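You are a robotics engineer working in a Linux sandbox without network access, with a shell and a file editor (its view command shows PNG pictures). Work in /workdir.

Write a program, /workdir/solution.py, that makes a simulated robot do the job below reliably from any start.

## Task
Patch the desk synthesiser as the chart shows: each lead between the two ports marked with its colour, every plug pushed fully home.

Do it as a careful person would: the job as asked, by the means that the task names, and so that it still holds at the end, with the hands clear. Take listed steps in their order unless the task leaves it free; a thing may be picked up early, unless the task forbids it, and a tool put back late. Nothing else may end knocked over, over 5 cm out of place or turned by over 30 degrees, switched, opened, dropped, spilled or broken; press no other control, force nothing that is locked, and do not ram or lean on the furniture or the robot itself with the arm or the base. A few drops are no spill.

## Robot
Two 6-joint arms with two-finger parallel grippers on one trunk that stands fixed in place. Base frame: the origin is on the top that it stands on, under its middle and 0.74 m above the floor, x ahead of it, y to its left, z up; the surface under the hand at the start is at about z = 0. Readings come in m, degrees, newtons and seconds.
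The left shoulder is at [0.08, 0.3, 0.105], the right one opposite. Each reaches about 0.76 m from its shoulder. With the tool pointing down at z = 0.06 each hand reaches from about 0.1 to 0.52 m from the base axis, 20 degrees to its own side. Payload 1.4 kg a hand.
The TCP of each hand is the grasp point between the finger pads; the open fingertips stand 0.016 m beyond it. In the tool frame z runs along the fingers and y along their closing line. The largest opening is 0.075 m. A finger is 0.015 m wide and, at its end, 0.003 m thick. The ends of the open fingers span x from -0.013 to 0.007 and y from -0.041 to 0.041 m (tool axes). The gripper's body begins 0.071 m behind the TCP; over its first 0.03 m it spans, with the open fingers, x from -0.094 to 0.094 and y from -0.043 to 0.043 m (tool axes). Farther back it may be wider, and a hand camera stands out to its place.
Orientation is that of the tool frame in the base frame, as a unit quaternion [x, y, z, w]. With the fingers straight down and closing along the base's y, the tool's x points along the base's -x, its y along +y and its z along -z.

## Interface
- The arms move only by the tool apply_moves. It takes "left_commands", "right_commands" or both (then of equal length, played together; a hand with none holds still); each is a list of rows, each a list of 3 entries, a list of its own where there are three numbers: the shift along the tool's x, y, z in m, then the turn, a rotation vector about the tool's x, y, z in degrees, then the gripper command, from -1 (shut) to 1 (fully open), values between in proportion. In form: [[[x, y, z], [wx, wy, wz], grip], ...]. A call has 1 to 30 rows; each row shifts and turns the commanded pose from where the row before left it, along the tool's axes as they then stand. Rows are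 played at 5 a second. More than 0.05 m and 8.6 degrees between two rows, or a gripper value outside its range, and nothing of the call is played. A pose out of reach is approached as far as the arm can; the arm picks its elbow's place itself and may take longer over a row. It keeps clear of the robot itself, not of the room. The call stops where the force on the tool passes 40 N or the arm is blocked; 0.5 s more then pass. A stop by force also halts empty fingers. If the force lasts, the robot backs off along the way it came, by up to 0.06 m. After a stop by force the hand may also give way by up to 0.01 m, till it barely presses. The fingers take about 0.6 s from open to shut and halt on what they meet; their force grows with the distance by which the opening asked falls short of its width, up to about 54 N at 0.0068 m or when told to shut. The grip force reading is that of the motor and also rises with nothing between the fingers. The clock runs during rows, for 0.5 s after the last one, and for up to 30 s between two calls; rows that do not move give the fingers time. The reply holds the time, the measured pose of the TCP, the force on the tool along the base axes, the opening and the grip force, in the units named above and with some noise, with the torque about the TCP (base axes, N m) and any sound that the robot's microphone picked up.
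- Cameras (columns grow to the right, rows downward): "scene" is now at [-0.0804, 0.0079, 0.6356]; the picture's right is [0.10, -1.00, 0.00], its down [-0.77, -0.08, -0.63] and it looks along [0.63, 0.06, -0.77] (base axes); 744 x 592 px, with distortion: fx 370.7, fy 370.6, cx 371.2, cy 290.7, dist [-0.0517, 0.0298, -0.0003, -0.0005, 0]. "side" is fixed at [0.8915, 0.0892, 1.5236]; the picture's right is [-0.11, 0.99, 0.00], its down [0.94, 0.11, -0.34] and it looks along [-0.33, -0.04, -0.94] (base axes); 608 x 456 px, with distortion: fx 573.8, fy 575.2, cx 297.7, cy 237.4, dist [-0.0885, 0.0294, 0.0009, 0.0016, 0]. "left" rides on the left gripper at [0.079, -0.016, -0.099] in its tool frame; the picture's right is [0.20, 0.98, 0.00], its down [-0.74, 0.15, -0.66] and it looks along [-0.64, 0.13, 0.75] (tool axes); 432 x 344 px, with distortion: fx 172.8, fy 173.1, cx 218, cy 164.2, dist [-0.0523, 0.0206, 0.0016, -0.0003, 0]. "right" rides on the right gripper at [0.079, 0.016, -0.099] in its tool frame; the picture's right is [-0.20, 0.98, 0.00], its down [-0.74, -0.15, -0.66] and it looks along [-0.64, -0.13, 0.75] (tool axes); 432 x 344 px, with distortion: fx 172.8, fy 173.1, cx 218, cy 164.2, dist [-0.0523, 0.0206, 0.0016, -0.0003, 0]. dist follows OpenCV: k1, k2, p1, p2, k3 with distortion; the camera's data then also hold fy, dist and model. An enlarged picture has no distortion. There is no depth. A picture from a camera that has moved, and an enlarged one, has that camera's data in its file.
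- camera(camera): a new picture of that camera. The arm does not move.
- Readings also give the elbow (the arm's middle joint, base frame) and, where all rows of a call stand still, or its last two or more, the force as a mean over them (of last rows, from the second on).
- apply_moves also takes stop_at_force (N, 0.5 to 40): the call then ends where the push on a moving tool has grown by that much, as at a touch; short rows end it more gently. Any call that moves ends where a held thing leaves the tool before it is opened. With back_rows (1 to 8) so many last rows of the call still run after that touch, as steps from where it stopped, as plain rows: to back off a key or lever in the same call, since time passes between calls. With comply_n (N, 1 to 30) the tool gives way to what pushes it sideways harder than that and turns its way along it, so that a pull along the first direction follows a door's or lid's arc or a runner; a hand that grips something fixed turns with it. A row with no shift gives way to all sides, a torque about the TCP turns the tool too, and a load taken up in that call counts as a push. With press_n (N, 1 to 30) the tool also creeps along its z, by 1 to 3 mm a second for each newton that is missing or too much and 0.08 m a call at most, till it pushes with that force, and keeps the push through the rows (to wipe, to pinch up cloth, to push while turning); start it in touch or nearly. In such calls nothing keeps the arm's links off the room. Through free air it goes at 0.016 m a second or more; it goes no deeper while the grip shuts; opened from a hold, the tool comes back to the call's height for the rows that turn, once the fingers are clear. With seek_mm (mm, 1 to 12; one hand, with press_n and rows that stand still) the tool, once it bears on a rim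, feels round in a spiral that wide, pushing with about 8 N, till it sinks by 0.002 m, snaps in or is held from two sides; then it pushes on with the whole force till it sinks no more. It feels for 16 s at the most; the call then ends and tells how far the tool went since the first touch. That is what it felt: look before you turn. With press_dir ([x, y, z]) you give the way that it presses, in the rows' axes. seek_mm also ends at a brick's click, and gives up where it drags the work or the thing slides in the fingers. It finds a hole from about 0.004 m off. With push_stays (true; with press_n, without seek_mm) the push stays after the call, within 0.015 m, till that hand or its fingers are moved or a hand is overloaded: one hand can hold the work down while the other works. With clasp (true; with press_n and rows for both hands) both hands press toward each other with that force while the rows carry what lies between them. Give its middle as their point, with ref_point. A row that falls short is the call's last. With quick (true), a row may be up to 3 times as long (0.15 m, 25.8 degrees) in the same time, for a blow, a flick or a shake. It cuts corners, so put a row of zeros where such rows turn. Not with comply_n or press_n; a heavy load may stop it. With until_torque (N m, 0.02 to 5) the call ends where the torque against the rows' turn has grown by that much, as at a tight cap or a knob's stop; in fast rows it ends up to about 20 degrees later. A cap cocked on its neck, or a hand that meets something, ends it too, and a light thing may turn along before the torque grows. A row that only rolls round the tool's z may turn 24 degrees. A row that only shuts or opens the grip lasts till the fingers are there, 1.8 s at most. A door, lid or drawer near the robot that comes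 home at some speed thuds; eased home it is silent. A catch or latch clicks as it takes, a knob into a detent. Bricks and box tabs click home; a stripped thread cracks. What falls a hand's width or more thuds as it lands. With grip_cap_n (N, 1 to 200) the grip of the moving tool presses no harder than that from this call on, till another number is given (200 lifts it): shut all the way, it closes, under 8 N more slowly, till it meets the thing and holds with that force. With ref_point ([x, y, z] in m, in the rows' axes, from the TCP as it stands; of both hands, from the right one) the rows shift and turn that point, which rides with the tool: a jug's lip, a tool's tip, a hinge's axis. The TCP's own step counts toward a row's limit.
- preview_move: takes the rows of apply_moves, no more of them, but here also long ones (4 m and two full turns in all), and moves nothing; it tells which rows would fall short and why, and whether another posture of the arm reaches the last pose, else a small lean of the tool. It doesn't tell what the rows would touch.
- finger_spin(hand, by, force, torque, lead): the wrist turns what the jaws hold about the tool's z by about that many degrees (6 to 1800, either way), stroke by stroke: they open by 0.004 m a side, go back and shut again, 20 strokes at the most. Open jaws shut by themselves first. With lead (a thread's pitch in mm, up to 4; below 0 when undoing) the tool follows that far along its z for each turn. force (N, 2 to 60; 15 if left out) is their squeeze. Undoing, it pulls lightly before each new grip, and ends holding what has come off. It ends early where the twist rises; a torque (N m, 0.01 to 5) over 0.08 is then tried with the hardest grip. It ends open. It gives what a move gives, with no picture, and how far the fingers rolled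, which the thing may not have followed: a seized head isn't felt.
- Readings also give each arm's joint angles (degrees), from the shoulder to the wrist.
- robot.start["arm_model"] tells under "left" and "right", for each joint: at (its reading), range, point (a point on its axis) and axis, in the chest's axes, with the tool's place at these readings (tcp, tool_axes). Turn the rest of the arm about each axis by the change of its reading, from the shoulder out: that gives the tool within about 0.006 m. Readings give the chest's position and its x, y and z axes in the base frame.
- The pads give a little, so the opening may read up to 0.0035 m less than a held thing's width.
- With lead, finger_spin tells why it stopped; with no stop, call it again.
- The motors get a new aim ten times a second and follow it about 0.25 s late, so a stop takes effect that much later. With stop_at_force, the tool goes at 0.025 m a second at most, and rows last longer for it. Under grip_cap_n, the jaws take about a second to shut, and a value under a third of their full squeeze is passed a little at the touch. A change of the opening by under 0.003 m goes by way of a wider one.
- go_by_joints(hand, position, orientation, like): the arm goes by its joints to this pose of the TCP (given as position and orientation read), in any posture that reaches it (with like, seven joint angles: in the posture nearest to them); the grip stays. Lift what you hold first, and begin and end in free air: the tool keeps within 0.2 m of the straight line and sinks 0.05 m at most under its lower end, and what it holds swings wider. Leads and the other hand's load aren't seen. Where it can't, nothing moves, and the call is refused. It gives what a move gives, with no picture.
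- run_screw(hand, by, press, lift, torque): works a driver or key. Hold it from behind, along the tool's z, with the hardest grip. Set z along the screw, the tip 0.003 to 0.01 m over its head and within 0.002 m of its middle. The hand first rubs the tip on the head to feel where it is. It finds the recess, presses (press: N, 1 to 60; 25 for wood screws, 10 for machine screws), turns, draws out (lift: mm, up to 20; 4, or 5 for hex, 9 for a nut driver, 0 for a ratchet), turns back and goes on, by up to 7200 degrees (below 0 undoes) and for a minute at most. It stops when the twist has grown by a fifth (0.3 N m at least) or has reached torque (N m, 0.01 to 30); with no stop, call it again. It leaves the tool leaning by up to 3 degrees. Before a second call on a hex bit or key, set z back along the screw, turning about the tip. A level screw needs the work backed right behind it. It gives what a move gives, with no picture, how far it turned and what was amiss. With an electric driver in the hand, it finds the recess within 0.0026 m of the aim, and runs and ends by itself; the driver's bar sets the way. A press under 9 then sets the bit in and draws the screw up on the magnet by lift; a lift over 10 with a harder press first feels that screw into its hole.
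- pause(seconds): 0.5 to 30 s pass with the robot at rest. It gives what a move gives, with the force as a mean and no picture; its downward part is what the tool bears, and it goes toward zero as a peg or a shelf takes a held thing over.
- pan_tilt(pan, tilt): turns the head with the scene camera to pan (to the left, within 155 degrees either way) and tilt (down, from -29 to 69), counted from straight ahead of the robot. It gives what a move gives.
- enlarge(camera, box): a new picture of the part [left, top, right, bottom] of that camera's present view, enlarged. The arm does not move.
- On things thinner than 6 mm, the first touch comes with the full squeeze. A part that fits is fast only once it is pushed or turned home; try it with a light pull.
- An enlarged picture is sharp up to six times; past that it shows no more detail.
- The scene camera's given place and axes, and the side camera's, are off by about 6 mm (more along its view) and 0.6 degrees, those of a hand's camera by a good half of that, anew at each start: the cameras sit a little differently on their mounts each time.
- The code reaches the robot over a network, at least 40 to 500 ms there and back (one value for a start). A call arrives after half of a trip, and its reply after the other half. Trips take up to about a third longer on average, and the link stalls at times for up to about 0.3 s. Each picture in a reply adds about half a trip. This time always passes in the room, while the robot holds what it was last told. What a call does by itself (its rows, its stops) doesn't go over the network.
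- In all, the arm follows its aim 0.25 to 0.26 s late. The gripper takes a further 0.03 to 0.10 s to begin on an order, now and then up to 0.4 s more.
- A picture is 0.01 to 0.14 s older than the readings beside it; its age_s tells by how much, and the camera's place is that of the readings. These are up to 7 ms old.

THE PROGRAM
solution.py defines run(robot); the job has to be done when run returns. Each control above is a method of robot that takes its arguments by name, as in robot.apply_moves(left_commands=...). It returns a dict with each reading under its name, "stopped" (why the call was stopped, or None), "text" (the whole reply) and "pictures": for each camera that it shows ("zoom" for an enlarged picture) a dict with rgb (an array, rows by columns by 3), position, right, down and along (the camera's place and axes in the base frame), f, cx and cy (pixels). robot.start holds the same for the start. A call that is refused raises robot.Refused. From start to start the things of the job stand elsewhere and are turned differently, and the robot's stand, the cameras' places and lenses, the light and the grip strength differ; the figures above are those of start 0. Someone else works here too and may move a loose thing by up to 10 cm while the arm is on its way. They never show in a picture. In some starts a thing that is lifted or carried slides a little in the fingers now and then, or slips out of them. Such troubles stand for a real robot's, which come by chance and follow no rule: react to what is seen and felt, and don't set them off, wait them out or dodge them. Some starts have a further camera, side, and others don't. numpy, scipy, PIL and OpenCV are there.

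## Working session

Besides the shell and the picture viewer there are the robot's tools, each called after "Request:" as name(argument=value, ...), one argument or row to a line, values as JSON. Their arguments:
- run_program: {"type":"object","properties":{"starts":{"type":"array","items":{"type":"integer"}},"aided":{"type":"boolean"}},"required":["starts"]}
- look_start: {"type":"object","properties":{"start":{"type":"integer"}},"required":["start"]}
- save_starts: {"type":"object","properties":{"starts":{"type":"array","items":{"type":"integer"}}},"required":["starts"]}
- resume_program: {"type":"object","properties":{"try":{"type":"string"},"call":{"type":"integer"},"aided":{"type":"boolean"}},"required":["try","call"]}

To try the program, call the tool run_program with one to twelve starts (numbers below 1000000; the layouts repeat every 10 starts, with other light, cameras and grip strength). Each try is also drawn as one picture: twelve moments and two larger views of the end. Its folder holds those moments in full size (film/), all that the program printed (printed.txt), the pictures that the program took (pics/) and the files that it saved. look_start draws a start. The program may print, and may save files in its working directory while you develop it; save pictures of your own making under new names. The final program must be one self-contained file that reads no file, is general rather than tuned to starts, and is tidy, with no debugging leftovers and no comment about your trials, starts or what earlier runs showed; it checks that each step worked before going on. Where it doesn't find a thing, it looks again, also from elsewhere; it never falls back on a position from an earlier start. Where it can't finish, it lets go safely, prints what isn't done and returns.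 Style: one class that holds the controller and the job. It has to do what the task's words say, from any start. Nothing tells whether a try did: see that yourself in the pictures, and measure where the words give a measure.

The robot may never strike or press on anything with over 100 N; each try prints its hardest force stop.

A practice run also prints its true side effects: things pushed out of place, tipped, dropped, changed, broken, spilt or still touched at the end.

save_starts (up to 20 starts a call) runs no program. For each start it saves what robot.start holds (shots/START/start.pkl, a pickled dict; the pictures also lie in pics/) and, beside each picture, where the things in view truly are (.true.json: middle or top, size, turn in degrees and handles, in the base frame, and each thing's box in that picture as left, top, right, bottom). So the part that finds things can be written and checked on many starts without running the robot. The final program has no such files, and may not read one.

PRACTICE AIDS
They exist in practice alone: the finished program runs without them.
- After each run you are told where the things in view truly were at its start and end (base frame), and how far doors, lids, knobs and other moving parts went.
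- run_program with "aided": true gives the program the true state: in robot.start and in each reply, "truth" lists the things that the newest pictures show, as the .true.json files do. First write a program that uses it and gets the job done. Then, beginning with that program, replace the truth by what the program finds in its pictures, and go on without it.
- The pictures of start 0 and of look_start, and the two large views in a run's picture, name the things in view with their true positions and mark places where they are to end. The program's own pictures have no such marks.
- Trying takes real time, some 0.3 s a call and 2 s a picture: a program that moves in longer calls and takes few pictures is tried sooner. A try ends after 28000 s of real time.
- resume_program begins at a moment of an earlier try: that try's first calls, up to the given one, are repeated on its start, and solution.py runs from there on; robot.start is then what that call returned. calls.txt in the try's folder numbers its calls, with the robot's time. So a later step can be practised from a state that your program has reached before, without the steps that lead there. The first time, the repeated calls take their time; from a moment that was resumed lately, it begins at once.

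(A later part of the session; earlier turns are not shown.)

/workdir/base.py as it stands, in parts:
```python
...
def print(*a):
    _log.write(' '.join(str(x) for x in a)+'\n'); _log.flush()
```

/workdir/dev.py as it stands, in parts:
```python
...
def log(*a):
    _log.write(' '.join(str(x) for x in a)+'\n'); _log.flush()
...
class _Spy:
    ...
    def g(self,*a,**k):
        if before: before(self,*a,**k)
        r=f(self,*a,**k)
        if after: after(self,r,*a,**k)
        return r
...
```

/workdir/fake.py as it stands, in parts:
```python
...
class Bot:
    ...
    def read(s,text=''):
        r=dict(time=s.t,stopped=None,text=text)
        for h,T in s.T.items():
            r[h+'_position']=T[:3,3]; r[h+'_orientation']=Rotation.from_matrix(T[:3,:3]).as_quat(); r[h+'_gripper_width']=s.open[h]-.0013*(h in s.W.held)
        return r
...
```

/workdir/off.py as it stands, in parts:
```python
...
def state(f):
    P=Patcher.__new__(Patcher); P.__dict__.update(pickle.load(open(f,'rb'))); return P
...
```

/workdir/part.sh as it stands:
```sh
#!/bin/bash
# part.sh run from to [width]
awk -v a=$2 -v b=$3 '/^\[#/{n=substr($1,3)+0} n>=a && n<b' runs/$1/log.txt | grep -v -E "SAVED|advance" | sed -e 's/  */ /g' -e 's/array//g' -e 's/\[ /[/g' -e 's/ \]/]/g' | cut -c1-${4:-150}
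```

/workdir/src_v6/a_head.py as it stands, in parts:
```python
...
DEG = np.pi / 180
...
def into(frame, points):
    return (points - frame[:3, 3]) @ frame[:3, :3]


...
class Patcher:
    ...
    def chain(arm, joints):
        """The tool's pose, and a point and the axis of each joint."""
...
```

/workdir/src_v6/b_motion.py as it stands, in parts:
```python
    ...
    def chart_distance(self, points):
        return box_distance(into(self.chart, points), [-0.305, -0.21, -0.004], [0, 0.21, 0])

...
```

```bash
cd /workdir && ./part.sh 035_start45 150 182 170; echo; ./part.sh 035_start38 383 400 170
```

```text
 plan blue@[0.4032 -0.1395 0.0658] ax [-0. -0. -1.] port 3 goal 10 -> left slant 40 angle -55 cost 0.1
[#163 t253 r497] take blue@[0.4032 -0.1395 0.0658] ax [-0. -0. -1.] port 3
 plan blue@[0.4032 -0.1395 0.0658] ax [-0. -0. -1.] port 3 goal 10 -> left slant 40 angle -55 cost 0.1
 TEXT 164 ['the left upper arm leant on something, up to 24 N']
 travel 164 left [-53. 30. 31. 68. -1. 3.] span 0.000 open 0.0264
 TEXT 165 ['the left upper arm leant on something, up to 22 N']
 glide 165 l z 129 lag [-0.1 1. 0.1 0.1 -0.2 0.1] F [-0.8, 0.4, 2.6] free
 reg 166 13 [1.1 1.7 0.6]
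 plan blue@[0.4032 -0.1395 0.0658] ax [-0. -0. -1.] port 3 goal 10 -> left slant 40 angle -55 cost 0.1
 TEXT 168 ['the left upper arm leant on something, up to 7 N']
 glide 168 l z 101 lag [-0.1 0.9 -1. 0.4 -0.2 -0.2] F [-1.7, 3.3, -0.2] free
 steer 169 [1.5 -7.6 -7.1] moved [3.1 -7.2 -5.] lag [-0.4 0.9 -0.8 0.3 -0.1 -0.2] F [-3.1, 4.7, -1.2]
 steer 170 [1. -4. -7.5] moved [1.4 -4.4 -7.] lag [-0.5 0.6 -0.2 -0.1 0. -0.3] F [-3.6, 5.5, 0.3]
 fingers 171 (0,) 0.0129 59.9
[#171 t266 r523] lift left
 bear 172 -3 tip [401.8 -143.8 -17.] F [-4.4, 6.3, -3.5]
 bear 173 -5 tip [402.5 -143.8 -15.9] F [-4.1, 4.5, -6.1]
 TEXT 174 ['stopped in row 1 (left hand): the arm was blocked (upper arm on something outside); the commanded pose is now the measured one']
 bear 175 -7 tip [402.1 -142.7 -13.3] F [-1.2, 1.2, -0.7]
 bear 176 -9 tip [422.8 -164.8 38.] F [1.5, -1.7, -0.3]
[#176 t273 r543] rise left
 glide 177 l z 199 lag [-0.1 -0.9 0.8 -1.2 -0.1 0.1] F [-4.4, 5.3, -5.2] held
[#177 t274 r548] insert left
 fit [178] c [0.4042 -0.1424 0.1792] ax [0.04 -0.03 -1.] tilt 3 dr [-0.1 -0. -0.] sc 0.65 0.57 [([0.403, -0.139, 0.179], 3)]
 held [1. -0.3 12.9] slant 40.0 skew 0.4 q [-53. 36. 32. 63. -0. 3.]
[#179 t274 r553] enter left 10
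 glide 180 l z 213 lag [0.1 1. -0.9 0.8 -0.5 0.4] F [-0.6, -0.5, -0.5] held
 glide 182 l z 122 lag [0. -0.5 -0.4 0. -0.2 0.2] F [0.5, -1.2, -0.6] held
 reg 183 20 [0.6 0.1 0.7]
 fit [183, 184] c [0.451 -0.0205 0.1026] ax [-0.02 0.02 -1.] tilt 2 dr [-0.1 -0.1 0.1] sc 0.68 0.77 [([0.45, -0.019, 0.103], 1)]
 held [1.9 -0.2 11.4] slant 39.7 skew -0.0 ('miss', ([-0.7, 4.1, 13.6])) q [-34. 31. 54. 62. -30. 45.]
 steer 185 [-0.3 -3.9 -5.6] moved [2.4 -1.9 -5.3] lag [-0.4 -1. 0.7 -0.8 0.2 -0.2] F [8.4, -4.4, 1.2]
 steer 186 [-2.7 -2. -0.3] moved [-2.9 -2.4 -1.5] lag [-0.4 -1.2 0.7 -0.9 0.4 -0.3] F [7.2, -3.6, 1.7]
 reg 187 20 [0.6 0.8 0.9]
 fit [187, 188] c [0.4505 -0.0241 0.0959] ax [-0.01 0.02 -1.] tilt 1 dr [0.2 -0.1 0.2] sc 0.65 0.74 [([0.45, -0.022, 0.096], 1)]
 held [2. 0. 11.5] slant 39.8 skew -0.7 ('miss', ([-1. , 0.4, 6.9])) q [-34. 31. 57. 59. -30. 45.]
 steer 189 [0.3 -0.3 -1.9] moved [-1. -0.8 -2.3] lag [-0.3 -1.2 0.7 -1.1 0.3 -0.3] F [1.1, -0.4, 0.1]
 steer 190 [1.2 0.5 -1.6] moved [0.3 -0.1 -1.3] lag [-0.1 -0.7 -0.1 -0.2 0.2 -0.1] F [-4.1, 1.9, -2.1]
 steer 191 [0.9 0.6 -4.2] moved [-0.4 0.3 0.2] lag [0. -0.1 -0.1 -0.4 0.1 -0.] F [-3.2, 1.4, -2.3]
 steer 192 [1.2 0.3 -7.5] moved [2.8 0. -2.3] lag [-0.1 0.4 -0. -0. 0. 0.3] F [0.0, -0.2, 0.4]
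 dip False
 bear 193 -1.5 tip [452.9 -29.1 11.6] F [-4.2, 2.5, -2.8]
 steer 194 [-1.7 2.5 -7.] moved [-0.3 0.3 -0.8] lag [0.2 0.5 0.4 0.1 -0.1 -0.1] F [1.0, 0.3, 2.0]
 steer 195 [-1.4 2.3 -8.2] moved [-3.2 2.1 -8.] lag [0.2 0.6 0.1 0. 0.1 -0.1] F [-1.1, 0.1, 0.9]
 steer 196 [1.8 0.1 -1.3] moved [0.2 0.2 -1.5] lag [0.3 0.6 0.2 -0.4 0.2 0.] F [-2.0, 0.8, 1.2]
 steer 197 [1.7 -0.1 0.3] moved [1.9 -0.3 -0.8] lag [0.3 0.5 0.2 -0.3 0.3 0.1] F [-3.0, 0.1, -0.8]
 steer 198 [-0.3 0.3 -1.9] moved [-0.1 0.2 -1.6] lag [0.3 0.2 0.7 -0.8 0.3 -0.2] F [1.0, 0.3, 1.4]
 steer 199 [-0.1 0. -3.4] moved [1.4 0.8 -2.2] lag [-0. 0.4 0.6 -0.5 0.6 -0.1] F [3.1, -1.3, 3.9]
 steer 200 [-1.5 -0.8 -5.2] moved [-3.3 -2.1 -5.7] lag [0.3 0.5 0.4 -0.4 0.5 0.2] F [3.7, -1.1, 1.7]
 dip True

 plan green@[0.3999 0.0731 0.0655] ax [-0. -0. -1.] port 9 goal 3 -> right slant 40 angle 30 cost 0.4
[#388 t556 r1181] take green@[0.3999 0.0731 0.0655] ax [-0. -0. -1.] port 9
 plan green@[0.3999 0.0731 0.0655] ax [-0. -0. -1.] port 9 goal 3 -> right slant 40 angle 30 cost 0.4
 TEXT 389 ['the right upper arm leant on something, up to 18 N']
 travel 389 right [53. 28. 31. 82. -14. 20.] span 0.000 open 0.0267
 TEXT 390 ['the right upper arm leant on something, up to 18 N']
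 glide 390 r z 125 lag [0.2 0.2 0.7 -0.5 -0.2 0.1] F [1.2, 0.9, 2.7] free
 reg 391 6 [-1. 0.7 -0.3]
 plan green@[0.3999 0.0731 0.0655] ax [-0. -0. -1.] port 9 goal 3 -> right slant 40 angle 30 cost 0.4
 glide 393 r z 102 lag [-0.2 0.4 -0.1 -0.5 0.3 -0.5] F [-1.2, -1.3, 0.8] free
 steer 394 [6.8 2.4 -7.3] moved [7. 0.1 -8.4] lag [-0.1 0.6 -0.5 -0.5 -0. -0.1] F [-2.3, -1.8, -0.4]
 steer 395 [3.7 4.5 -4.3] moved [3.3 4.6 -0.7] lag [-0.1 1.2 -0.7 -0.2 0. -0.] F [-3.7, -2.8, -0.5]
 TEXT 396 ['the right upper arm leant on something, up to 7 N']
 steer 396 [0.5 -0.1 -3.6] moved [-0.2 0.7 -1.1] lag [-0.2 1.4 -0.6 -0.3 -0. -0.] F [-2.7, -5.2, -0.6]
 TEXT 397 ['the right upper arm leant on something, up to 6 N']
 steer 397 [0.6 -0.9 -2.5] moved [0.3 0. -0.9] lag [-0.3 1.5 -0.6 -0.2 -0.1 0.1] F [-4.9, -5.2, -0.6]
 TEXT 398 ['the right upper arm leant on something, up to 6 N']
 fingers 398 (0,) 0.0125 60.2
[#398 t572 r1207] lift right
 TEXT 399 ['the right upper arm leant on something, up to 6 N']
 bear 399 -3 tip [402.8 72. -16.9] F [-0.5, -2.1, -5.4]
 TEXT 400 ['the right upper arm leant on something, up to 6 N']
 bear 400 -5 tip [400.5 74.5 -12.] F [0.0, -0.5, -3.8]
 TEXT 401 ['the right upper arm leant on something, up to 6 N']
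 bear 401 -7 tip [401.7 73.8 -2.8] F [-2.8, -3.1, -4.9]
 bear 402 -9 tip [425. 97.4 49.4] F [-0.7, -1.3, -3.0]
```

```bash
cd /workdir && cat > h18.py <<'E'
from off import *
import re
def gap(P,arm,joints):
    links = P.chain(arm, joints + arm.errors[:6])[1] + arm.errors[9:12]
    s=np.linspace(0,1,40)[:,None]; p=links[1]*(1-s)+links[2]*s
    d=P.chart_distance(p); k=d.argmin(); loc=into(P.chart,p[k])
    return d[k],s[k,0],loc
for r in sorted(glob.glob('runs/03[25]_start*')):
    if not os.path.exists(r+'/state_prep.pkl'): continue
    P=state(r+'/state_prep.pkl'); L=open(r+'/log.txt').read()
    lean={int(m[1]):m[2] for m in re.finditer(r'TEXT (\d+) .*upper arm leant on something, up to (\d+)',L)}
    out=[]
    for m in re.finditer(r'travel (\d+) (\w+) \[([^\]]*)\]',L):
        q=np.array(m[3].split(),float)*DEG; arm=P.arms[m[2]]; g=gap(P,arm,q)
        if g[0]<0.048 or int(m[1]) in lean: out.append('   #%s %s q %s d %.0f s %.2f loc %s lean %s'%(m[1],m[2],(q[:3]/DEG).round(),g[0]*1000,g[1],(g[2]*1000).round(),lean.get(int(m[1]))))
    print(r,P.chart[:2,3],'%.1f'%(P.chart[1,0]/DEG),len(lean),list(lean.items())[:12]); print('\n'.join(out)) if out else 0
E
python3 h18.py
```

```text
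runs/032_start20 [0.2703 0.0092] 2.2 0 []
   #159 left q [-32.  25.  37.] d 44 s 0.54 loc [-263.  251.   14.] lean None
runs/032_start21 [ 0.2409 -0.0246] 1.2 0 []
   #25 right q [15. 24. 99.] d 47 s 0.51 loc [-259. -257.    7.] lean None
   #27 right q [14. 45. 37.] d 44 s 0.44 loc [-210. -253.    9.] lean None
runs/032_start22 [0.269 0.012] -0.3 0 []
   #885 right q [48. 32. 26.] d 33 s 0.62 loc [-269. -239.   15.] lean None
runs/032_start23 [0.2529 0.0079] 1.5 1 [(395, '13')]
   #367 right q [49. 15. 50.] d 44 s 0.67 loc [-328. -245.  -18.] lean None
   #395 right q [  0. -12.  82.] d 114 s 0.54 loc [-328. -291.  -81.] lean 13
   #994 left q [-47.  25.  35.] d 39 s 0.59 loc [-275.  246.   15.] lean None
runs/032_start24 [0.2781 0.0109] 0.9 3 [(720, '12'), (722, '11'), (724, '6')]
   #695 right q [53. 20. 43.] d 34 s 0.69 loc [-315. -242.    4.] lean None
   #724 right q [  0. -12.  82.] d 114 s 0.56 loc [-323. -306.  -64.] lean 6
runs/032_start25 [ 0.2636 -0.0366] -0.7 0 []
   #38 right q [13. 19. 54.] d 47 s 0.56 loc [-282. -256.    5.] lean None
runs/032_start26 [0.2452 0.01  ] 0.2 0 []
   #806 right q [53. 23. 40.] d 40 s 0.69 loc [-308. -247.   15.] lean None
runs/032_start27 [0.2527 0.0134] -0.2 0 []
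runs/032_start28 [0.2629 0.0192] 1.5 0 []
runs/032_start29 [0.263  0.0124] 2.1 0 []
   #396 right q [52. 13. 53.] d 40 s 0.67 loc [-315. -249.    1.] lean None
   #712 right q [50. 14. 51.] d 39 s 0.67 loc [-312. -248.    4.] lean None
runs/035_start30 [0.276  0.0174] 1.2 0 []
   #180 left q [-30.  23.  42.] d 43 s 0.56 loc [-273.  251.   13.] lean None
runs/035_start31 [ 0.2629 -0.0259] 0.8 1 [(561, '4')]
   #34 right q [17. 19. 76.] d 46 s 0.56 loc [-279. -255.    6.] lean None
   #561 left q [-57.  30.  28.] d 35 s 0.67 loc [-284.  238.   21.] lean 4
   #910 left q [-57.  30.  29.] d 35 s 0.67 loc [-284.  238.   21.] lean None
runs/035_start32 [0.2534 0.013 ] -0.3 0 []
runs/035_start33 [0.2587 0.0057] 1.8 0 []
   #26 right q [20. 32. 75.] d 47 s 0.59 loc [-269. -256.    9.] lean None
   #1097 left q [-48.  23.  39.] d 42 s 0.62 loc [-282.  248.   19.] lean None
runs/035_start34 [0.2684 0.0158] -0.2 0 []
   #244 left q [-12.  43.  27.] d 45 s 0.51 loc [-233.  255.    7.] lean None
   #281 right q [42. 22. 42.] d 48 s 0.69 loc [-305. -255.   15.] lean None
   #326 left q [-18.  35.  30.] d 37 s 0.56 loc [-257.  246.   10.] lean None
   #367 right q [43. 27. 61.] d 39 s 0.67 loc [-290. -246.   15.] lean None
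   #461 right q [38. 27. 50.] d 47 s 0.64 loc [-283. -255.   15.] lean None
   #731 left q [-18.  32.  35.] d 38 s 0.56 loc [-264.  248.    6.] lean None
runs/035_start35 [ 0.2724 -0.0286] -0.9 0 []
   #28 right q [17. 25. 62.] d 43 s 0.54 loc [-270. -253.    5.] lean None
runs/035_start36 [0.2645 0.0112] -0.4 0 []
   #265 right q [43. 31. 28.] d 44 s 0.62 loc [-272. -249.   19.] lean None
   #1605 left q [-30.  14.  65.] d 43 s 0.64 loc [-320.  250.  -11.] lean None
   #1612 left q [-21.  33.  48.] d 35 s 0.56 loc [-265.  245.    6.] lean None
runs/035_start37 [0.2771 0.0065] -0.1 0 []
runs/035_start38 [0.27   0.0247] 0.3 13 [(389, '18'), (390, '18'), (396, '7'), (397, '6'), (398, '6'), (399, '6'), (400, '6'), (401, '6'), (403, '11'), (405, '13'), (409, '14'), (899, '16')]
   #389 right q [53. 28. 31.] d 34 s 0.72 loc [-307. -241.   14.] lean 18
   #881 right q [58. 23. 43.] d 42 s 0.72 loc [-321. -248.    4.] lean None
runs/035_start40 [0.251  0.0197] 1.8 0 []
   #186 left q [-39.  20.  43.] d 40 s 0.59 loc [-283.  247.   14.] lean None
runs/035_start41 [ 0.2466 -0.03  ] 1.9 0 []
   #24 right q [15. 24. 99.] d 37 s 0.49 loc [-254. -247.    5.] lean None
   #26 right q [14. 47. 34.] d 34 s 0.41 loc [-203. -243.    7.] lean None
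   #28 right q [10. 13. 89.] d 45 s 0.56 loc [-287. -255.    3.] lean None
   #32 right q [17. 10. 72.] d 40 s 0.59 loc [-298. -250.    1.] lean None
   #34 right q [17. 35. 75.] d 32 s 0.44 loc [-228. -241.    5.] lean None
   #59 right q [11.  8. 55.] d 46 s 0.62 loc [-306. -256.    1.] lean None
   #275 right q [11.  8. 55.] d 46 s 0.62 loc [-306. -256.    1.] lean None
runs/035_start45 [ 0.2541 -0.0362] -0.3 3 [(164, '24'), (165, '22'), (168, '7')]
   #32 right q [17. 25. 62.] d 36 s 0.51 loc [-263. -246.    4.] lean None
   #164 left q [-53.  30.  31.] d 50 s 0.64 loc [-272.  253.   25.] lean 24
```

```bash
cd /workdir && ./part.sh 035_start32 860 1010 190 | grep -v -E "^ (steer|reg|bear|glide|fingers|travel)" | head -70
```

```text
[#862 t1151 r2371] let_go right
[#864 t1154 r2381] rise right
 gauge 880 white 7 True h -0.8 sc 0.38 [([0.451, 0.02, 0.059], 0)]
[#880 t1169 r2410] insert left
 fit [881] c [0.4442 0.145 0.2345] ax [-0.03 0.06 -1.] tilt 4 dr [-0.4 -0.2 -0.] sc 0.59 0.75 [([0.453, 0.139, 0.233], 6)]
 held [-5.7 -1.2 15.4] slant 51.8 skew -0.6 q [-10. 15. 52. 83. -39. 49.]
[#882 t1169 r2413] enter left 14
 fit [886, 887] c [0.4896 0.136 0.1132] ax [-0.03 0.01 -1.] tilt 2 dr [-0. -0. 0.1] sc 0.63 0.18 [([0.498, 0.134, 0.113], 2)]
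 held [-7.4 -0.4 18.5] slant 53.2 skew -2.8 ('miss', ([-1.8, -2.2, 24.2])) q [-7. 26. 66. 66. -47. 64.]
 TEXT 888 ['stopped in row 1 (left hand): the held thing left the tool; the commanded pose is now the measured one']
[#889 t1178 r2431] SETBACK the left arm fell short: stopped in row 1 (left hand): the held thing left the tool; the commanded pose is now the measured one
[#890 t1178 r2432] let_go left
[#892 t1182 r2434] rise left
[#901 t1192 r2445] let_go right
 gauge 904 white 7 True h -0.8 sc 0.38 [([0.451, 0.02, 0.059], 0)]
 plan white@[0.4425 0.0225 0.055] ax [-0. -0. -1.] port 7 goal 7 -> right slant 46 angle 70 cost 2.5
[#905 t1193 r2449] take white@[0.4425 0.0225 0.055] ax [-0. -0. -1.] port 7
 plan white@[0.4425 0.0225 0.055] ax [-0. -0. -1.] port 7 goal 7 -> right slant 46 angle 70 cost 2.5
 plan white@[0.4425 0.0225 0.055] ax [-0. -0. -1.] port 7 goal 7 -> right slant 46 angle 70 cost 2.5
[#914 t1208 r2474] lift right
 TEXT 921 ['stopped in row 1 (right hand): the arm was blocked; the commanded pose is now the measured one']
 TEXT 923 ['heard: pop']
[#923 t1218 r2506] rise right
[#929 t1222 r2521] hang right [0.4 0.0126 0.25]
[#932 t1236 r2549] catch left white@None ax [0.94 -0.34 -0.] port None [0.4 0.0126 0.25]
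 seek [935, 936] True [18. 41. 9.] [0.13 0.41 -0.9] [([0.415, 0.054, 0.263], 26)]
 hanging [938, 939] c [0.42 0.0476 0.2634] ax [0.15 0.4 -0.91] tilt 25 dr [3.5 0.7 3.3] sc 0.64 0.70 [([0.43, 0.044, 0.262], 25)] off [9. 46. 1.]
 hanging [941, 942] c [0.4094 0.0672 0.2679] ax [0.1 0.46 -0.88] tilt 28 dr [1.4 -2.2 -3.5] sc 0.66 0.81 [([0.424, 0.065, 0.263], 28)] off [-3. 27. -2.]
 hanging [944, 945] c [0.4163 0.0557 0.2646] ax [0.12 0.42 -0.9] tilt 26 dr [-0.9 4.3 -0.3] sc 0.64 0.81 [([0.428, 0.052, 0.262], 26)] off [1. 38. -2.]
 hanging [947, 948] c [0.4136 0.0548 0.2626] ax [0.11 0.42 -0.9] tilt 26 dr [1.6 -0.9 1.3] sc 0.66 0.81 [([0.422, 0.054, 0.262], 26)] off [2. 39. -3.]
 hanging [952, 953] c [0.4168 0.0515 0.261] ax [0.12 0.41 -0.9] tilt 25 dr [1. -0. 1.5] sc 0.37 0.78 [([0.424, 0.049, 0.262], 25)] off [2. 1. 4.]
 fit [956] c [0.4143 0.0554 0.2635] ax [-0.03 0.41 -0.91] tilt 24 dr [-0. 0. 0.] sc 0.41 0.82 [([0.422, 0.054, 0.262], 25)]
 held [-3.3 -0. 4.6] slant 75.9 skew -0.6 q [-22. 30. 25. 99. -45. 57.]
[#957 t1272 r2629] hand_over left right [0.4 0.0126 0.25]
[#963 t1286 r2651] hang right [0.4 0.0126 0.25]
[#963 t1286 r2651] catch left white@[0.4182 0.0532 0.2589] ax [0.12 0.41 -0.9] port None [0.4 0.0126 0.25]
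 seek [966, 967] True [15. 47. 5.] [0.13 0.41 -0.9] [([0.405, 0.056, 0.266], 25)]
 hanging [969, 970] c [0.402 0.0512 0.2703] ax [0.08 0.41 -0.91] tilt 24 dr [-3.8 1.4 -2.4] sc 0.69 0.82 [([0.418, 0.05, 0.266], 25)] off [-9. 50. 8.]
 hanging [972, 973] c [0.4035 0.0579 0.2662] ax [0.09 0.42 -0.9] tilt 25 dr [2.9 2.7 1.8] sc 0.70 0.79 [([0.412, 0.055, 0.266], 25)] off [-1. 43. 8.]
 hanging [975, 976] c [0.4028 0.0602 0.2693] ax [0.09 0.43 -0.9] tilt 26 dr [-0.5 -0.7 -1.8] sc 0.70 0.79 [([0.416, 0.058, 0.266], 26)] off [-5. 41. 7.]
 hanging [980, 981] c [0.4056 0.0589 0.265] ax [0.09 0.43 -0.9] tilt 26 dr [3.3 -2. 3.6] sc 0.60 0.81 [([0.412, 0.057, 0.266], 26)] off [7. 0. 1.]
 fit [984] c [0.4012 0.057 0.2692] ax [-0.01 0.43 -0.9] tilt 25 dr [-0.1 -0. 0.] sc 0.48 0.82 [([0.408, 0.053, 0.267], 25)]
 held [-3.6 -0.2 11.] slant 77.3 skew -0.2 q [-22. 26. 30. 98. -45. 57.]
[#985 t1318 r2734] hand_over left right [0.4 0.0126 0.25]
[#991 t1332 r2754] hang right [0.4 0.0126 0.25]
[#991 t1332 r2754] catch left white@[0.4092 0.0606 0.2649] ax [0.09 0.43 -0.9] port None [0.4 0.0126 0.25]
 seek [994, 995] True [4. 42. 13.] [0.13 0.41 -0.9] [([0.407, 0.053, 0.268], 25)]
 hanging [997, 998] c [0.4021 0.058 0.2698] ax [0.08 0.42 -0.9] tilt 26 dr [-0.5 -1.9 -0.4] sc 0.71 0.79 [([0.414, 0.056, 0.268], 26)] off [3. 38. 1.]
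 hanging [1000, 1001] c [0.4014 0.0569 0.2683] ax [0.08 0.42 -0.9] tilt 25 dr [1.2 -0.7 1.] sc 0.68 0.81 [([0.411, 0.055, 0.268], 25)] off [4. 40. 1.]
 hanging [1005, 1006] c [0.4029 0.0552 0.2674] ax [0.08 0.43 -0.9] tilt 26 dr [1.5 1.3 2.3] sc 0.55 0.80 [([0.411, 0.053, 0.268], 26)] off [3. -2. 4.]
 fit [1009] c [0.401 0.0501 0.2702] ax [-0.02 0.39 -0.92] tilt 23 dr [-0.1 -0. -0.] sc 0.54 0.84 [([0.409, 0.049, 0.268], 25)]
 held [-7.3 -0.3 8.8] slant 74.8 skew -0.6 q [-23. 26. 30. 98. -45. 56.]
```

```bash
cd /workdir && ./part.sh 035_start36 255 360 190 | grep -v -E "^ (steer|reg|bear|glide|fingers|travel|hanging)" | head -50
```

```text
[#255 t369 r785] survey green
 ray 259 green c [0.4285 0.0446 0.062] ax [-0.2 0.98 0.] tilt 90 dr [-0. 0. 0.] sc 0.69 0.83 [([0.425, 0.051, 0.063], 82)]
 ray 260 green c [0.3724 0.016 0.062] ax [-0.22 0.98 0.] tilt 90 dr [0. -0. -0.] sc 0.57 0.78 [([0.369, 0.023, 0.062], 90)]
 plan green@[0.4277 0.0485 0.062] ax [-0.2 0.98 0.] port None goal None -> right slant 50 angle 0 cost 3.0
 plan green@[0.4277 0.0485 0.062] ax [-0.2 0.98 0.] port None goal None -> right slant 50 angle 0 cost 3.0
 plan green@[0.3715 0.0199 0.062] ax [-0.22 0.98 0.] port None goal None -> left slant 33 angle -20 cost inf
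[#260 t369 r796] take green@[0.4277 0.0485 0.062] ax [-0.2 0.98 0.] port None
 plan green@[0.4277 0.0485 0.062] ax [-0.2 0.98 0.] port None goal None -> right slant 50 angle 0 cost 3.0
 refit [263, 264] c [0.4285 0.0446 0.0621] ax [-0.07 0.99 -0.13] tilt 82 dr [1. 1.3 0.6] sc 0.66 0.74 [([0.425, 0.051, 0.063], 82)]
 plan green@[0.4282 0.0485 0.0615] ax [-0.07 0.99 -0.13] port None goal None -> right slant -60 angle 9 cost 10.9
 refit [267, 268] c [0.4281 0.0446 0.0625] ax [-0.07 0.99 -0.14] tilt 82 dr [0.9 0.9 1.6] sc 0.63 0.68 [([0.425, 0.051, 0.063], 82)]
 plan green@[0.4278 0.0485 0.062] ax [-0.07 0.99 -0.14] port None goal None -> right slant -60 angle 9 cost 10.8
[#273 t397 r822] lift right
[#273 t397 r822] rise right
[#283 t405 r847] hang right [0.4 0.0041 0.25]
[#286 t420 r872] catch left green@[0.3715 0.0199 0.062] ax [-0.22 0.98 0.] port None [0.4 0.0041 0.25]
 seek [289, 290] True [9. 25. -9.] [0. 0. -1.] [([0.413, 0.035, 0.243], 3)]
 fit [301] c [0.413 0.0298 0.2417] ax [-0.02 0.03 -1.] tilt 2 dr [0. 0.1 0.] sc 0.24 0.78 [([0.409, 0.037, 0.242], 2)]
 held [-4.3 0.1 7.2] slant 58.0 skew -0.6 q [-22. 24. 43. 89. -51. 56.]
[#302 t443 r929] hand_over right left [0.4 0.0041 0.25]
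[#308 t460 r965] hang left [0.4 0.0041 0.25]
[#308 t460 r965] catch right green@[0.4278 0.0485 0.062] ax [-0.07 0.99 -0.14] port None [0.4 0.0041 0.25]
 seek [311, 312] True [-10. -35. 2.] [-0.27 -0.26 -0.93] [([0.381, -0.025, 0.258], 27)]
 fit [330] c [0.3948 -0.015 0.257] ax [0.01 -0.35 -0.94] tilt 21 dr [-0. -0. 0.] sc 0.33 0.77 [([0.389, -0.012, 0.257], 20)]
 held [0.6 0. 11.5] slant 76.8 skew -0.4 q [28. 18. 47. 81. 47. -46.]
[#331 t493 r1051] hand_over right left [0.4 0.0041 0.25]
[#337 t507 r1077] hang left [0.4 0.0041 0.25]
[#337 t507 r1077] catch right green@[0.3921 -0.0164 0.2549] ax [-0.27 -0.29 -0.92] port None [0.4 0.0041 0.25]
 seek [340, 341] True [-10. -21. 4.] [-0.27 -0.26 -0.93] [([0.385, -0.01, 0.259], 22)]
 fit [365] c [0.3976 -0.0117 0.26] ax [0. -0.35 -0.94] tilt 20 dr [0.1 -0. 0.] sc 0.21 0.77 [([0.391, -0.009, 0.261], 17)]
 held [-0.5 -0.2 9.1] slant 75.8 skew -0.1 q [28. 20. 43. 82. 46. -46.]
```

```bash
cd /workdir && cat pc.py | head -30; python3 pc.py 4 320x255 035_start32:936,948,953,887 035_start36:312,328,341,363; ./part.sh 035_start32 780 862 190 | grep -E "^\[|held|seek" | grep -v glide | head -30
```

```text
"""pc.py cols WxH run:call,call,... or run:from-to : the program's own pictures by call number"""
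import sys,glob,tools,cv2,re
cols,size=sys.argv[1:3]; size=tuple(map(int,size.split('x'))); ims=[]
for a in sys.argv[3:]:
    run,keys=a.split(':')
    calls=[int(l.split()[0]) for l in open(f'runs/{run}/calls.txt') if 'enlarge' in l]
    fs=sorted(glob.glob(f'runs/{run}/pics/*zoom.png'),key=lambda f:int(f.split('/')[-1].split('_')[0]))
    m=dict(zip(calls[::-1],fs[::-1]))
    for k in keys.split(','):
        lo,hi=(map(int,k.split('-')) if '-' in k else (int(k),int(k)))
        for c in range(lo,hi+1):
            if c in m:
                im=cv2.resize(cv2.imread(m[c]),size,interpolation=3); cv2.putText(im,run.split('start')[-1]+':%d'%c,(2,13),0,.5,(0,255,255)); ims.append(im)
tools.mont(ims,'tmp/o.png',int(cols))
[#783 t1065 r2184] line_up
[#783 t1065 r2184] hover left [0.4074 0.1042 0.2117]
[#784 t1071 r2193] hover right [0.4907 -0.0934 0.055]
[#785 t1073 r2197] hover left [0.4921 0.0253 0.0513]
[#786 t1075 r2201] insert right
 held [-2.1 -0.8 9.6] slant 57.2 skew 2.2 q [12. 30. 35. 84. 47. -55.]
[#788 t1075 r2205] enter right 2
 held [-3.2 0.6 10.1] slant 58.6 skew -0.6 ('miss', ([5.6, -7.1, 14.])) q [11. 28. 67. 59. 49. -62.]
 held [-1.3 0.6 6.4] slant 57.4 skew 0.5 ('miss', ([-1.3, -0.3, 6.5])) q [11. 30. 67. 58. 53. -62.]
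[#809 t1096 r2246] push right [0.4903 -0.0942 0.0556]
[#813 t1100 r2252] regrip right
[#819 t1107 r2262] lift right
[#824 t1112 r2273] rise right
[#830 t1117 r2286] line_up
[#830 t1117 r2286] hover left [0.5037 0.0281 0.1848]
[#831 t1119 r2289] hover left [0.4425 0.1408 0.0765]
[#832 t1121 r2293] hover right [0.4424 0.0224 0.0553]
[#833 t1123 r2297] insert right
 held [-4.1 0.5 9.1] slant 46.1 skew 0.1 q [33. 34. 26. 81. 30. -38.]
[#835 t1123 r2300] enter right 7
 held [-3.1 0.4 8.1] slant 45.7 skew 0.5 ('miss', ([2.2, -5.1, -0.7])) q [33. 27. 69. 47. 26. -33.]
 held [-2.8 0.3 8.3] slant 45.7 skew 0.9 ('miss', ([1.7, -2.5, 2.9])) q [33. 26. 70. 46. 26. -33.]
[#853 t1142 r2345] push right [0.4422 0.0229 0.0574]
```

View /workdir/tmp/o.png

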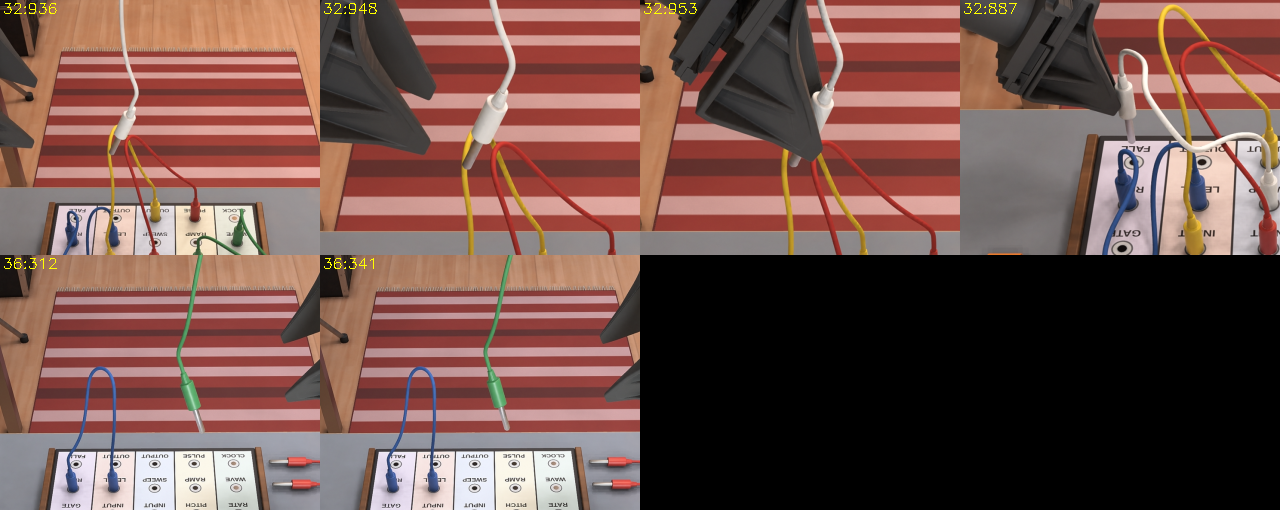

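```bash
cd /workdir && ./part.sh 035_start32 735 784 170 | grep -v -E "^ (reg|plan)" | head -50; cat x9.py
```

```text
[#739 t989 r2057] survey white
 ray 743 white c [0.3785 0.5187 0.007] ax [0.96 -0.28 -0.] tilt 90 dr [-0. -0. -0.] sc 0.76 0.71 [([0.388, 0.516, 0.007], 90)]
 ray 744 white c [0.3919 0.5648 0.007] ax [0.96 -0.28 -0.] tilt 90 dr [0. -0. -0.] sc 0.78 0.73 [([0.401, 0.562, 0.007], 90)]
[#744 t989 r2066] take white@[0.3958 0.5637 0.007] ax [0.96 -0.28 -0.] port None
 travel 745 left [58. 23. 96. 48. -37. -110.] span 0.000 open 0.0266
 refit [746, 747] c [0.3889 0.5649 0.007] ax [0.94 -0.34 -0.] tilt 90 dr [-0.3 1. 0.4] sc 0.46 0.51 [([0.401, 0.562, 0.007], 90)]
 glide 748 l z 31 lag [0.2 0.7 -0.6 -0.1 -0.6 0.3] F [-0.9, -5.1, 1.2] free
 steer 749 [0.1 3.3 -7.9] moved [0.5 3.4 -6.4] lag [0.4 0.9 -0.4 -0.5 -0.6 0.6] F [0.0, -3.0, 1.1]
 steer 750 [-0.4 -0.1 -8.5] moved [0.6 0.4 -0.8] lag [0.5 1.7 0.4 -2. -0.6 0.7] F [-3.0, -5.2, 4.9]
 steer 751 [-1. -0.5 -7.7] moved [-0.9 1.3 1.5] lag [0.1 2.3 0.8 -3. 0.5 0.7] F [-1.9, 0.2, 11.7]
 steer 752 [-0.1 -1.8 -9.2] moved [0.6 -0.2 0.2] lag [-0.3 2.2 1.2 -3.4 1.9 0.8] F [-3.4, -1.2, 11.7]
 fingers 753 (0,) 0.0116 52.0
[#753 t1007 r2077] lift left
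 glide 754 l z 67 lag [-0. -0.7 -0.8 0.4 -0. 0.1] F [1.0, 0.4, -2.3] held
[#754 t1009 r2081] hang left [0.4 0.0125 0.25]
[#758 t1030 r2114] catch right white@[0.3824 0.5176 0.007] ax [0.96 -0.28 -0.] port None [0.4 0.0125 0.25]
 travel 759 right [8. 9. 56. 86. 59. -73.] span 0.000 open 0.0697
 seek [761, 762] True [-2. -12. -0.] [0.14 -0. -0.99] [([0.424, 0.003, 0.246], 6)]
 glide 763 r z 258 lag [0.3 0.4 -2.6 1.2 0.6 0.2] F [-8.0, -1.8, -4.9] free
 hanging [764, 765] c [0.4045 0.0168 0.2502] ax [0.12 -0.01 -0.99] tilt 7 dr [-3. -0.2 -3.6] sc 0.21 0.53 [([0.411, -0.033, 0.248], 4)] off [2. 66. 4.]
 hanging [767, 768] c [0.4086 -0.0003 0.2486] ax [0.06 -0.01 -1.] tilt 3 dr [-1.3 0.1 -1.5] sc 0.33 0.53 [([0.422, -0.008, 0.246], 4)] off [9. 48. 4.]
 hanging [770, 771] c [0.4064 -0.0156 0.246] ax [0.05 -0.01 -1.] tilt 3 dr [-0.6 -1.9 0.4] sc 0.78 0.72 [([0.415, -0.018, 0.246], 3)] off [7. 32. 3.]
 hanging [773, 774] c [0.4046 -0.0184 0.2438] ax [0.04 -0.02 -1.] tilt 3 dr [1.5 1.4 2.] sc 0.77 0.74 [([0.411, -0.021, 0.246], 2)] off [7. 29. 2.]
 glide 775 r z 252 lag [0.3 -0.3 -1.2 0.3 0.4 0.2] F [-7.9, -1.9, -5.7] free
 steer 776 [-3.3 7.2 9.1] moved [-2.3 7. 5.7] lag [0.4 -0.4 -1.6 0.6 0.8 0.3] F [-3.8, -1.9, -3.1]
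 steer 777 [-1. 0.2 3.4] moved [1.2 0.7 1.4] lag [0.3 -0.5 -2. 1.2 1.3 0.4] F [-0.4, -0.9, -0.3]
 hanging [778, 779] c [0.4021 -0.0194 0.2456] ax [0.03 -0.01 -1.] tilt 2 dr [0.2 -0.1 0.6] sc 0.41 0.76 [([0.41, -0.021, 0.246], 2)] off [-6. -3. 2.]
 fingers 780 (0,) 0.0126 52.6
 fit [782] c [0.4079 -0.0151 0.2457] ax [-0.02 -0.01 -1.] tilt 1 dr [-0. -0.2 0.] sc 0.33 0.68 [([0.415, -0.021, 0.246], 1)]
 held [-2.8 0.1 10.4] slant 57.6 skew 1.3 q [25. 21. 46. 79. 47. -50.]
[#783 t1065 r2184] line_up
[#783 t1065 r2184] hover left [0.4074 0.1042 0.2117]
def run(robot):
  try:
    _fails[1]=12
    P=Patcher(_Spy(robot))
    _wrap('prepare',lambda self,r:(save(self,'prep'),log('synth',self.synth[:3,3],self.synth[1,0]/DEG,[a.errors[9:11] for a in self.arms.values()])))
    snapping('catch','hand_over','enter','let_go')
    g=[x for x in robot.start['truth'] if x['name']=='green synthesiser lead'][0]['centre']
    todo=next((v for k,v in DROPS.items() if norm(np.array(g[:2])-k)<0.004),[])
    def drop(self,where,arm):
        if arm.held and (where,arm.held.colour) in todo:
            todo.remove((where,arm.held.colour)); log(_stamp(self),'DROP',where)
            self.set_fingers(arm,0.04); self.robot.pause(seconds=1); self.set_fingers(arm,0)
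    _wrap('lift',lambda self,r,arm: drop(self,'lift',arm))
    _wrap('play',before=lambda self,arm,*a,**k: drop(self,'stoop',arm) if k.get('eased') else 0)
    _wrap('hang',lambda self,r,arm,*a: drop(self,'hang',arm))
    _wrap('line_up',lambda self,r: drop(self,'line',r))
    _wrap('insert',before=lambda self,arm: drop(self,'second',arm) if arm.held.mate.home else 0)
    _limit[0]=5000
    P.work()
    log('all' if all(p.home for p in P.plugs) else 'not done',_stamp(P))
  except Exception: log(_tb.format_exc())
DROPS={(0.222,-0.467):[('lift','blue'),('lift','yellow'),('lift','orange')],
       (0.163,-0.514):[('stoop','green'),('stoop','red'),('stoop','white')],
       (0.288,-0.491):[('hang','green'),('hang','white')],
       (0.251,-0.436):[('line','yellow'),('second','red')]}
```

```bash
cd /workdir && cat > h19.py <<'E'
import glob,re,numpy as np
# held positions per grasp
rows=[]
for r in sorted(glob.glob('runs/03[25]_start*')):
    cur={}; hand=None; out=[]
    for l in open(r+'/log.txt'):
        m=re.match(r'\[#(\d+) .*?\] (\w+) (\w+)',l)
        if m:
            n,k,h=m.groups()
            if h in('left','right'): hand=h
            if k in('lift','catch'): cur[hand]=[k+':'+n+h[0]]; out.append(cur[hand])
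        m=re.match(r'\s+held \[([^\]]*)\] slant (\S+)',l)
        if m and hand in cur: cur[hand].append(np.r_[np.array(m[1].split(),float)[[0,2]],float(m[2])])
    for g in out:
        if len(g)>2:
            a=np.array(g[1:]); rows.append((r[5:],g[0],np.median(a[1:],0)))
for k in('lift','catch'):
    a=np.array([x[2] for x in rows if x[1].startswith(k)]); print(k,len(a),a.mean(0).round(1),a.std(0).round(1))
for x in rows:
    if x[2][1]>13.5 or abs(x[2][0]+1)>5: print(x[0],x[1],x[2].round(1))
E
python3 h19.py
```

```text
lift 155 [-2.3 12.4 48.1] [2.  2.3 4.3]
catch 138 [-1.   9.5 58.7] [2.1 2.1 2.4]
032_start20 lift:433r [-4.5 14.2 49.6]
032_start21 catch:567l [-6.4  7.8 66.8]
032_start22 lift:389r [-4.2 14.1 50.3]
032_start22 lift:681l [-5.3 14.2 50. ]
032_start22 catch:686r [-3.6 16.  55.3]
032_start23 lift:253r [-5.2 15.5 49.6]
032_start23 lift:412r [-4.2 14.3 49.9]
032_start23 lift:750l [-4.7 16.5 49.5]
032_start23 lift:1043l [-4.1 14.8 49.3]
032_start24 lift:57l [-4.1 14.4 50.7]
032_start24 lift:220r [-7.1 16.  49.7]
032_start24 catch:225l [ 5.4  3.8 58.8]
032_start24 lift:363r [-5.8 14.8 49.4]
032_start24 lift:566r [-5.1 14.3 50.2]
032_start24 lift:967l [-3.2 13.6 49.9]
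032_start25 lift:63l [-5.2 14.5 49.3]
032_start26 lift:56l [-3.7 17.4 53.4]
032_start26 lift:268r [-5.6 14.8 50.5]
032_start26 lift:458r [-2.5 14.7 50.5]
032_start26 lift:849l [-3.4 16.4 50. ]
032_start26 catch:1048r [ 4.4 10.  59.6]
032_start27 lift:247r [-5.5 16.4 49.3]
032_start27 lift:374r [-3.4 13.7 49.8]
032_start27 lift:1116l [-2.1 15.9 49.7]
032_start28 lift:552r [-5.  13.7 50.1]
032_start28 lift:686l [-4.  14.6 51.7]
032_start29 lift:59l [-2.3 13.9 53.8]
032_start29 lift:757l [-3.2 17.2 50.3]
032_start29 catch:762r [-0.6 15.2 57.1]
032_start29 lift:937l [-4.2 14.9 49.8]
035_start30 lift:426r [-2.4 15.6 49.8]
035_start31 lift:657r [-3.8 13.6 50.1]
035_start31 lift:800l [-3.  16.3 50.2]
035_start32 lift:82l [-3.4 14.  52.6]
035_start32 catch:609l [-6.2 11.  58.6]
035_start32 lift:753l [-7.4 18.5 53.2]
035_start32 lift:1510l [-2.6 14.8 49.5]
035_start33 lift:274r [-3.  13.7 50.5]
035_start34 lift:54l [-3.2 15.3 53.1]
035_start34 lift:546r [-4.6 14.6 48.8]
035_start35 catch:58r [-1.5 13.8 57.3]
035_start35 lift:650r [-4.8 16.4 54.4]
035_start35 catch:654l [ 5.2  9.4 62.6]
035_start35 lift:1060l [-2.1 14.6 49.8]
035_start36 lift:57l [-0.4 13.6 53.2]
035_start37 lift:54l [-4.  14.8 52.8]
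035_start37 lift:206r [-5.9 16.5 50.3]
035_start37 lift:350r [-3.2 14.5 49.6]
035_start38 lift:54l [-4.4 14.3 52.6]
035_start38 lift:1062l [-6.4 15.9 50.8]
035_start38 lift:1310l [-4.  14.2 49.9]
035_start40 lift:460r [-3.4 13.6 49.9]
035_start40 lift:1026l [-4. 15. 50.]
035_start41 lift:54l [-2.  14.  49.9]
035_start45 lift:61l [-4.4 15.8 49.2]
035_start45 lift:474r [-2.3 13.8 53.2]
035_start45 catch:478l [ 3.1 14.  60.2]
035_start45 lift:632r [-4.  14.3 53.2]
035_start45 lift:1024l [-4.1 14.9 49.3]
```

```bash
cd /workdir && cat > h19.py <<'E'
import glob,re,sys,numpy as np
np.set_printoptions(precision=1,suppress=True,linewidth=200)
rows=[]
for r in sorted(glob.glob('runs/%s_start*'%(sys.argv[1] if len(sys.argv)>1 else '03[25]'))):
    cur={}; hand=None; out=[]; res=op=pl=q=lag=None
    for l in open(r+'/log.txt'):
        m=re.match(r'\s+steer \d+ \[([^\]]*)\] moved \[([^\]]*)\] lag \[([^\]]*)\]',l)
        if m: res=np.array(m[1].split(),float)-np.array(m[2].split(),float); lag=np.array(m[3].split(),float)
        m=re.match(r'\s+fingers \d+ \(0,\) (\S+) (\S+)',l)
        if m: op=float(m[1])*1000; gf=float(m[2])
        m=re.match(r'\s+plan (\w+)@\[([^\]]*)\].*port (\w+) .*slant (\S+) angle (\S+)',l)
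        if m: pl=(m[1],float(m[2].split()[2]),m[3],int(m[4]),int(m[5]))
        m=re.match(r'\s+travel \d+ \w+ \[([^\]]*)\]',l)
        if m: q=np.array(m[1].split(),float)
        m=re.match(r'\[#(\d+) .*?\] (\w+) (\w+)',l)
        if m:
            n,k,h=m.groups()
            if h in('left','right'): hand=h
            if k in('lift','catch'):
                cur[hand]=[(n+h[0],res[2] if res is not None else 0,op,gf if op else 0,pl,q,lag)]
                if k=='lift' and pl[2]=='None' and last=='take': out.append(cur[hand])
            last=k
        m=re.match(r'\s+held \[([^\]]*)\] slant (\S+)',l)
        if m and hand in cur: cur[hand].append(np.r_[np.array(m[1].split(),float)[[0,2]],float(m[2])])
    for g in out:
        if len(g)>2:
            a=np.median(np.array(g[2:]),0); s=np.radians(a[2]); off=(a[:2]-[-1,10.5])@[-np.cos(s),np.sin(s)]
            rows.append((off,r[5:8]+r[14:],*g[0],a[2]))
rows.sort(key=lambda x:x[0])
for x in rows[::6]+rows[-14:]: print('%.1f %s %s res %.1f op %.1f F %.0f'%x[:6],x[6][0],x[6][1],x[6][3:],'sl %.0f'%x[9],x[7].astype(int),x[8])
A=np.array([[x[0],x[3],x[4],x[6][3],x[9]] for x in rows]); print(len(A)); print(np.corrcoef(A.T).round(2)*100)
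for s in sorted(set(A[:,3])): print(s,(A[:,3]==s).sum(),A[A[:,3]==s].mean(0),A[A[:,3]==s].std(0))
E
python3 h19.py
```

```text
-1.2 03228 56l res -2.2 op 12.6 F 60 blue 0.0152 (53, -8) sl 53 [ 12  38  68  75 -40 -74] [-0.4  1.4  0.6 -2.1  0.7  0.3]
0.4 03532 605r res -2.0 op 12.7 F 52 red 0.016 (53, 4) sl 52 [-5 38 68 73 35 83] [ 0.9 -0.   1.6 -1.4  0.4  0.3]
1.4 03530 550r res -1.2 op 12.5 F 54 red 0.016 (53, 4) sl 53 [-6 38 67 74 38 83] [ 0.1  0.7  0.4  0.5 -0.  -0.5]
2.0 03536 1747l res -4.3 op 12.7 F 60 orange 0.016 (53, -4) sl 52 [ 15  26  91  80 -40 -64] [-0.5  1.2  0.5 -0.9  1.5  0.5]
2.3 03535 453r res -3.4 op 12.6 F 60 yellow 0.016 (53, 8) sl 53 [-25  23  92  78  37  57] [ 0.7  2.   1.3 -1.7  0.8 -0.5]
3.2 03532 458r res -3.2 op 12.8 F 52 yellow 0.016 (50, 0) sl 50 [ -7  18 100  68  37  80] [ 1.   0.4  2.3 -2.4  1.2  0.1]
3.3 03530 995l res -5.4 op 12.5 F 54 orange 0.016 (50, 0) sl 50 [ 18  24  94  77 -42 -66] [ 0.4  2.1  1.2 -1.8  0.3  1.1]
3.8 03531 1010l res -3.4 op 12.8 F 56 orange 0.016 (50, 0) sl 50 [ 18  23  94  76 -39 -57] [-0.4  1.7  1.3 -2.2  0.4  0.5]
4.2 03531 657r res -4.6 op 12.8 F 56 red 0.016 (50, 0) sl 50 [-4 41 63 78 39 84] [-0.5  1.3  0.6 -0.9 -2.   0.2]
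4.8 03530 426r res -3.6 op 12.6 F 54 yellow 0.016 (50, 0) sl 50 [ -9  18 100  69  40  79] [ 0.8  1.9  1.7 -2.3  1.5 -1.4]
5.0 03224 57l res -7.7 op 12.6 F 52 blue 0.0154 (50, -8) sl 51 [ 12  39  65  77 -39 -77] [ 0.1  2.2  0.9 -2.3  0.4  1.4]
5.3 03537 54l res -6.0 op 12.9 F 50 blue 0.016 (53, -12) sl 53 [ 11  45  56  73 -41 -76] [ 0.3  1.9  1.1 -1.6  0.6  0.4]
5.5 03224 566r res -4.4 op 12.5 F 52 red 0.016 (50, 0) sl 50 [-7 40 66 77 42 83] [-0.3  1.4  2.3 -2.9  0.5 -0.7]
6.3 03545 61l res -5.2 op 12.3 F 60 blue 0.016 (50, 0) sl 49 [ -2  33  77  60 -40 -95] [-0.1  1.7  1.3 -1.9  0.4  0.7]
7.1 03226 56l res -8.8 op 12.5 F 60 blue 0.0154 (53, -16) sl 53 [ 10  48  53  75 -39 -76] [-0.5  2.1  1.5 -3.   0.9  0.5]
6.1 03226 849l res -6.1 op 12.5 F 60 white 0.007 (50, 0) sl 50 [ 72  16 106  67 -39 -80] [-1.3  2.6  2.1 -2.9 -1.4 -0.3]
6.2 03226 268r res -5.4 op 12.5 F 60 green 0.007 (50, 0) sl 50 [-50  12 110  45  38 111] [ 0.4  2.   1.  -1.6 -0.1 -0.4]
6.3 03545 61l res -5.2 op 12.3 F 60 blue 0.016 (50, 0) sl 49 [ -2  33  77  60 -40 -95] [-0.1  1.7  1.3 -1.9  0.4  0.7]
6.4 03224 363r res -5.4 op 13.0 F 52 yellow 0.016 (50, 0) sl 49 [-10  16 102  66  42  80] [-0.7  1.8  2.2 -2.7 -0.7 -1.1]
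6.5 03223 253r res -7.3 op 12.5 F 52 green 0.007 (50, 0) sl 50 [-64  19 101  68  40  80] [ 0.5  2.7  1.2 -2.7 -1.  -0.7]
6.6 03229 757l res -6.7 op 12.6 F 53 white 0.007 (50, 0) sl 50 [ 81   6 118  62 -40 -84] [-1.5  2.8  2.4 -3.  -2.   0.4]
7.0 03223 750l res -6.8 op 12.6 F 52 white 0.007 (50, 0) sl 50 [ 99 -16 137  50 -39 -99] [-1.2  3.3  2.6 -5.3 -2.3 -0.2]
7.1 03535 650r res -8.6 op 12.4 F 60 red 0.016 (53, 16) sl 54 [-19  41  64  77  40  63] [ 0.7  2.6  1.2 -3.1  0.1 -1.3]
7.1 03226 56l res -8.8 op 12.5 F 60 blue 0.0154 (53, -16) sl 53 [ 10  48  53  75 -39 -76] [-0.5  2.1  1.5 -3.   0.9  0.5]
7.4 03227 247r res -7.0 op 12.3 F 50 green 0.007 (50, 0) sl 49 [-52  21  98  60  41  88] [ 0.7  2.3  1.7 -3.  -1.1 -0.1]
7.6 03538 1062l res -8.9 op 12.2 F 60 white 0.007 (50, 0) sl 51 [  54   21   98   45  -39 -112] [ 0.2  2.8  0.4 -1.6  0.9  0.5]
7.7 03537 206r res -7.5 op 12.2 F 50 green 0.007 (50, 0) sl 50 [-53  21  98  60  41  87] [ 0.3  2.5  1.7 -2.9 -1.   0.3]
8.1 03224 220r res -8.6 op 12.3 F 52 green 0.007 (50, 0) sl 50 [-79   8 115  60  42  83] [ 0.8  2.9  1.1 -4.  -1.1  0.3]
10.2 03532 753l res -9.4 op 11.6 F 52 white 0.007 (50, 0) sl 53 [  58   23   96   48  -37 -110] [-0.3  2.2  1.2 -3.4  1.9  0.8]
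90
[[100. -85. -40. -57. -44.]
 [-85. 100.  27.  32.  16.]
 [-40.  27. 100.  26.  12.]
 [-57.  32.  26. 100.  90.]
 [-44.  16.  12.  90. 100.]]
50.0 56 [ 4.8 -5.  12.6 50.  50. ] [1.6 1.7 0.3 0.  0.8]
53.0 34 [ 2.3 -3.7 12.7 53.  52.9] [2.1 2.  0.2 0.  0.4]
```

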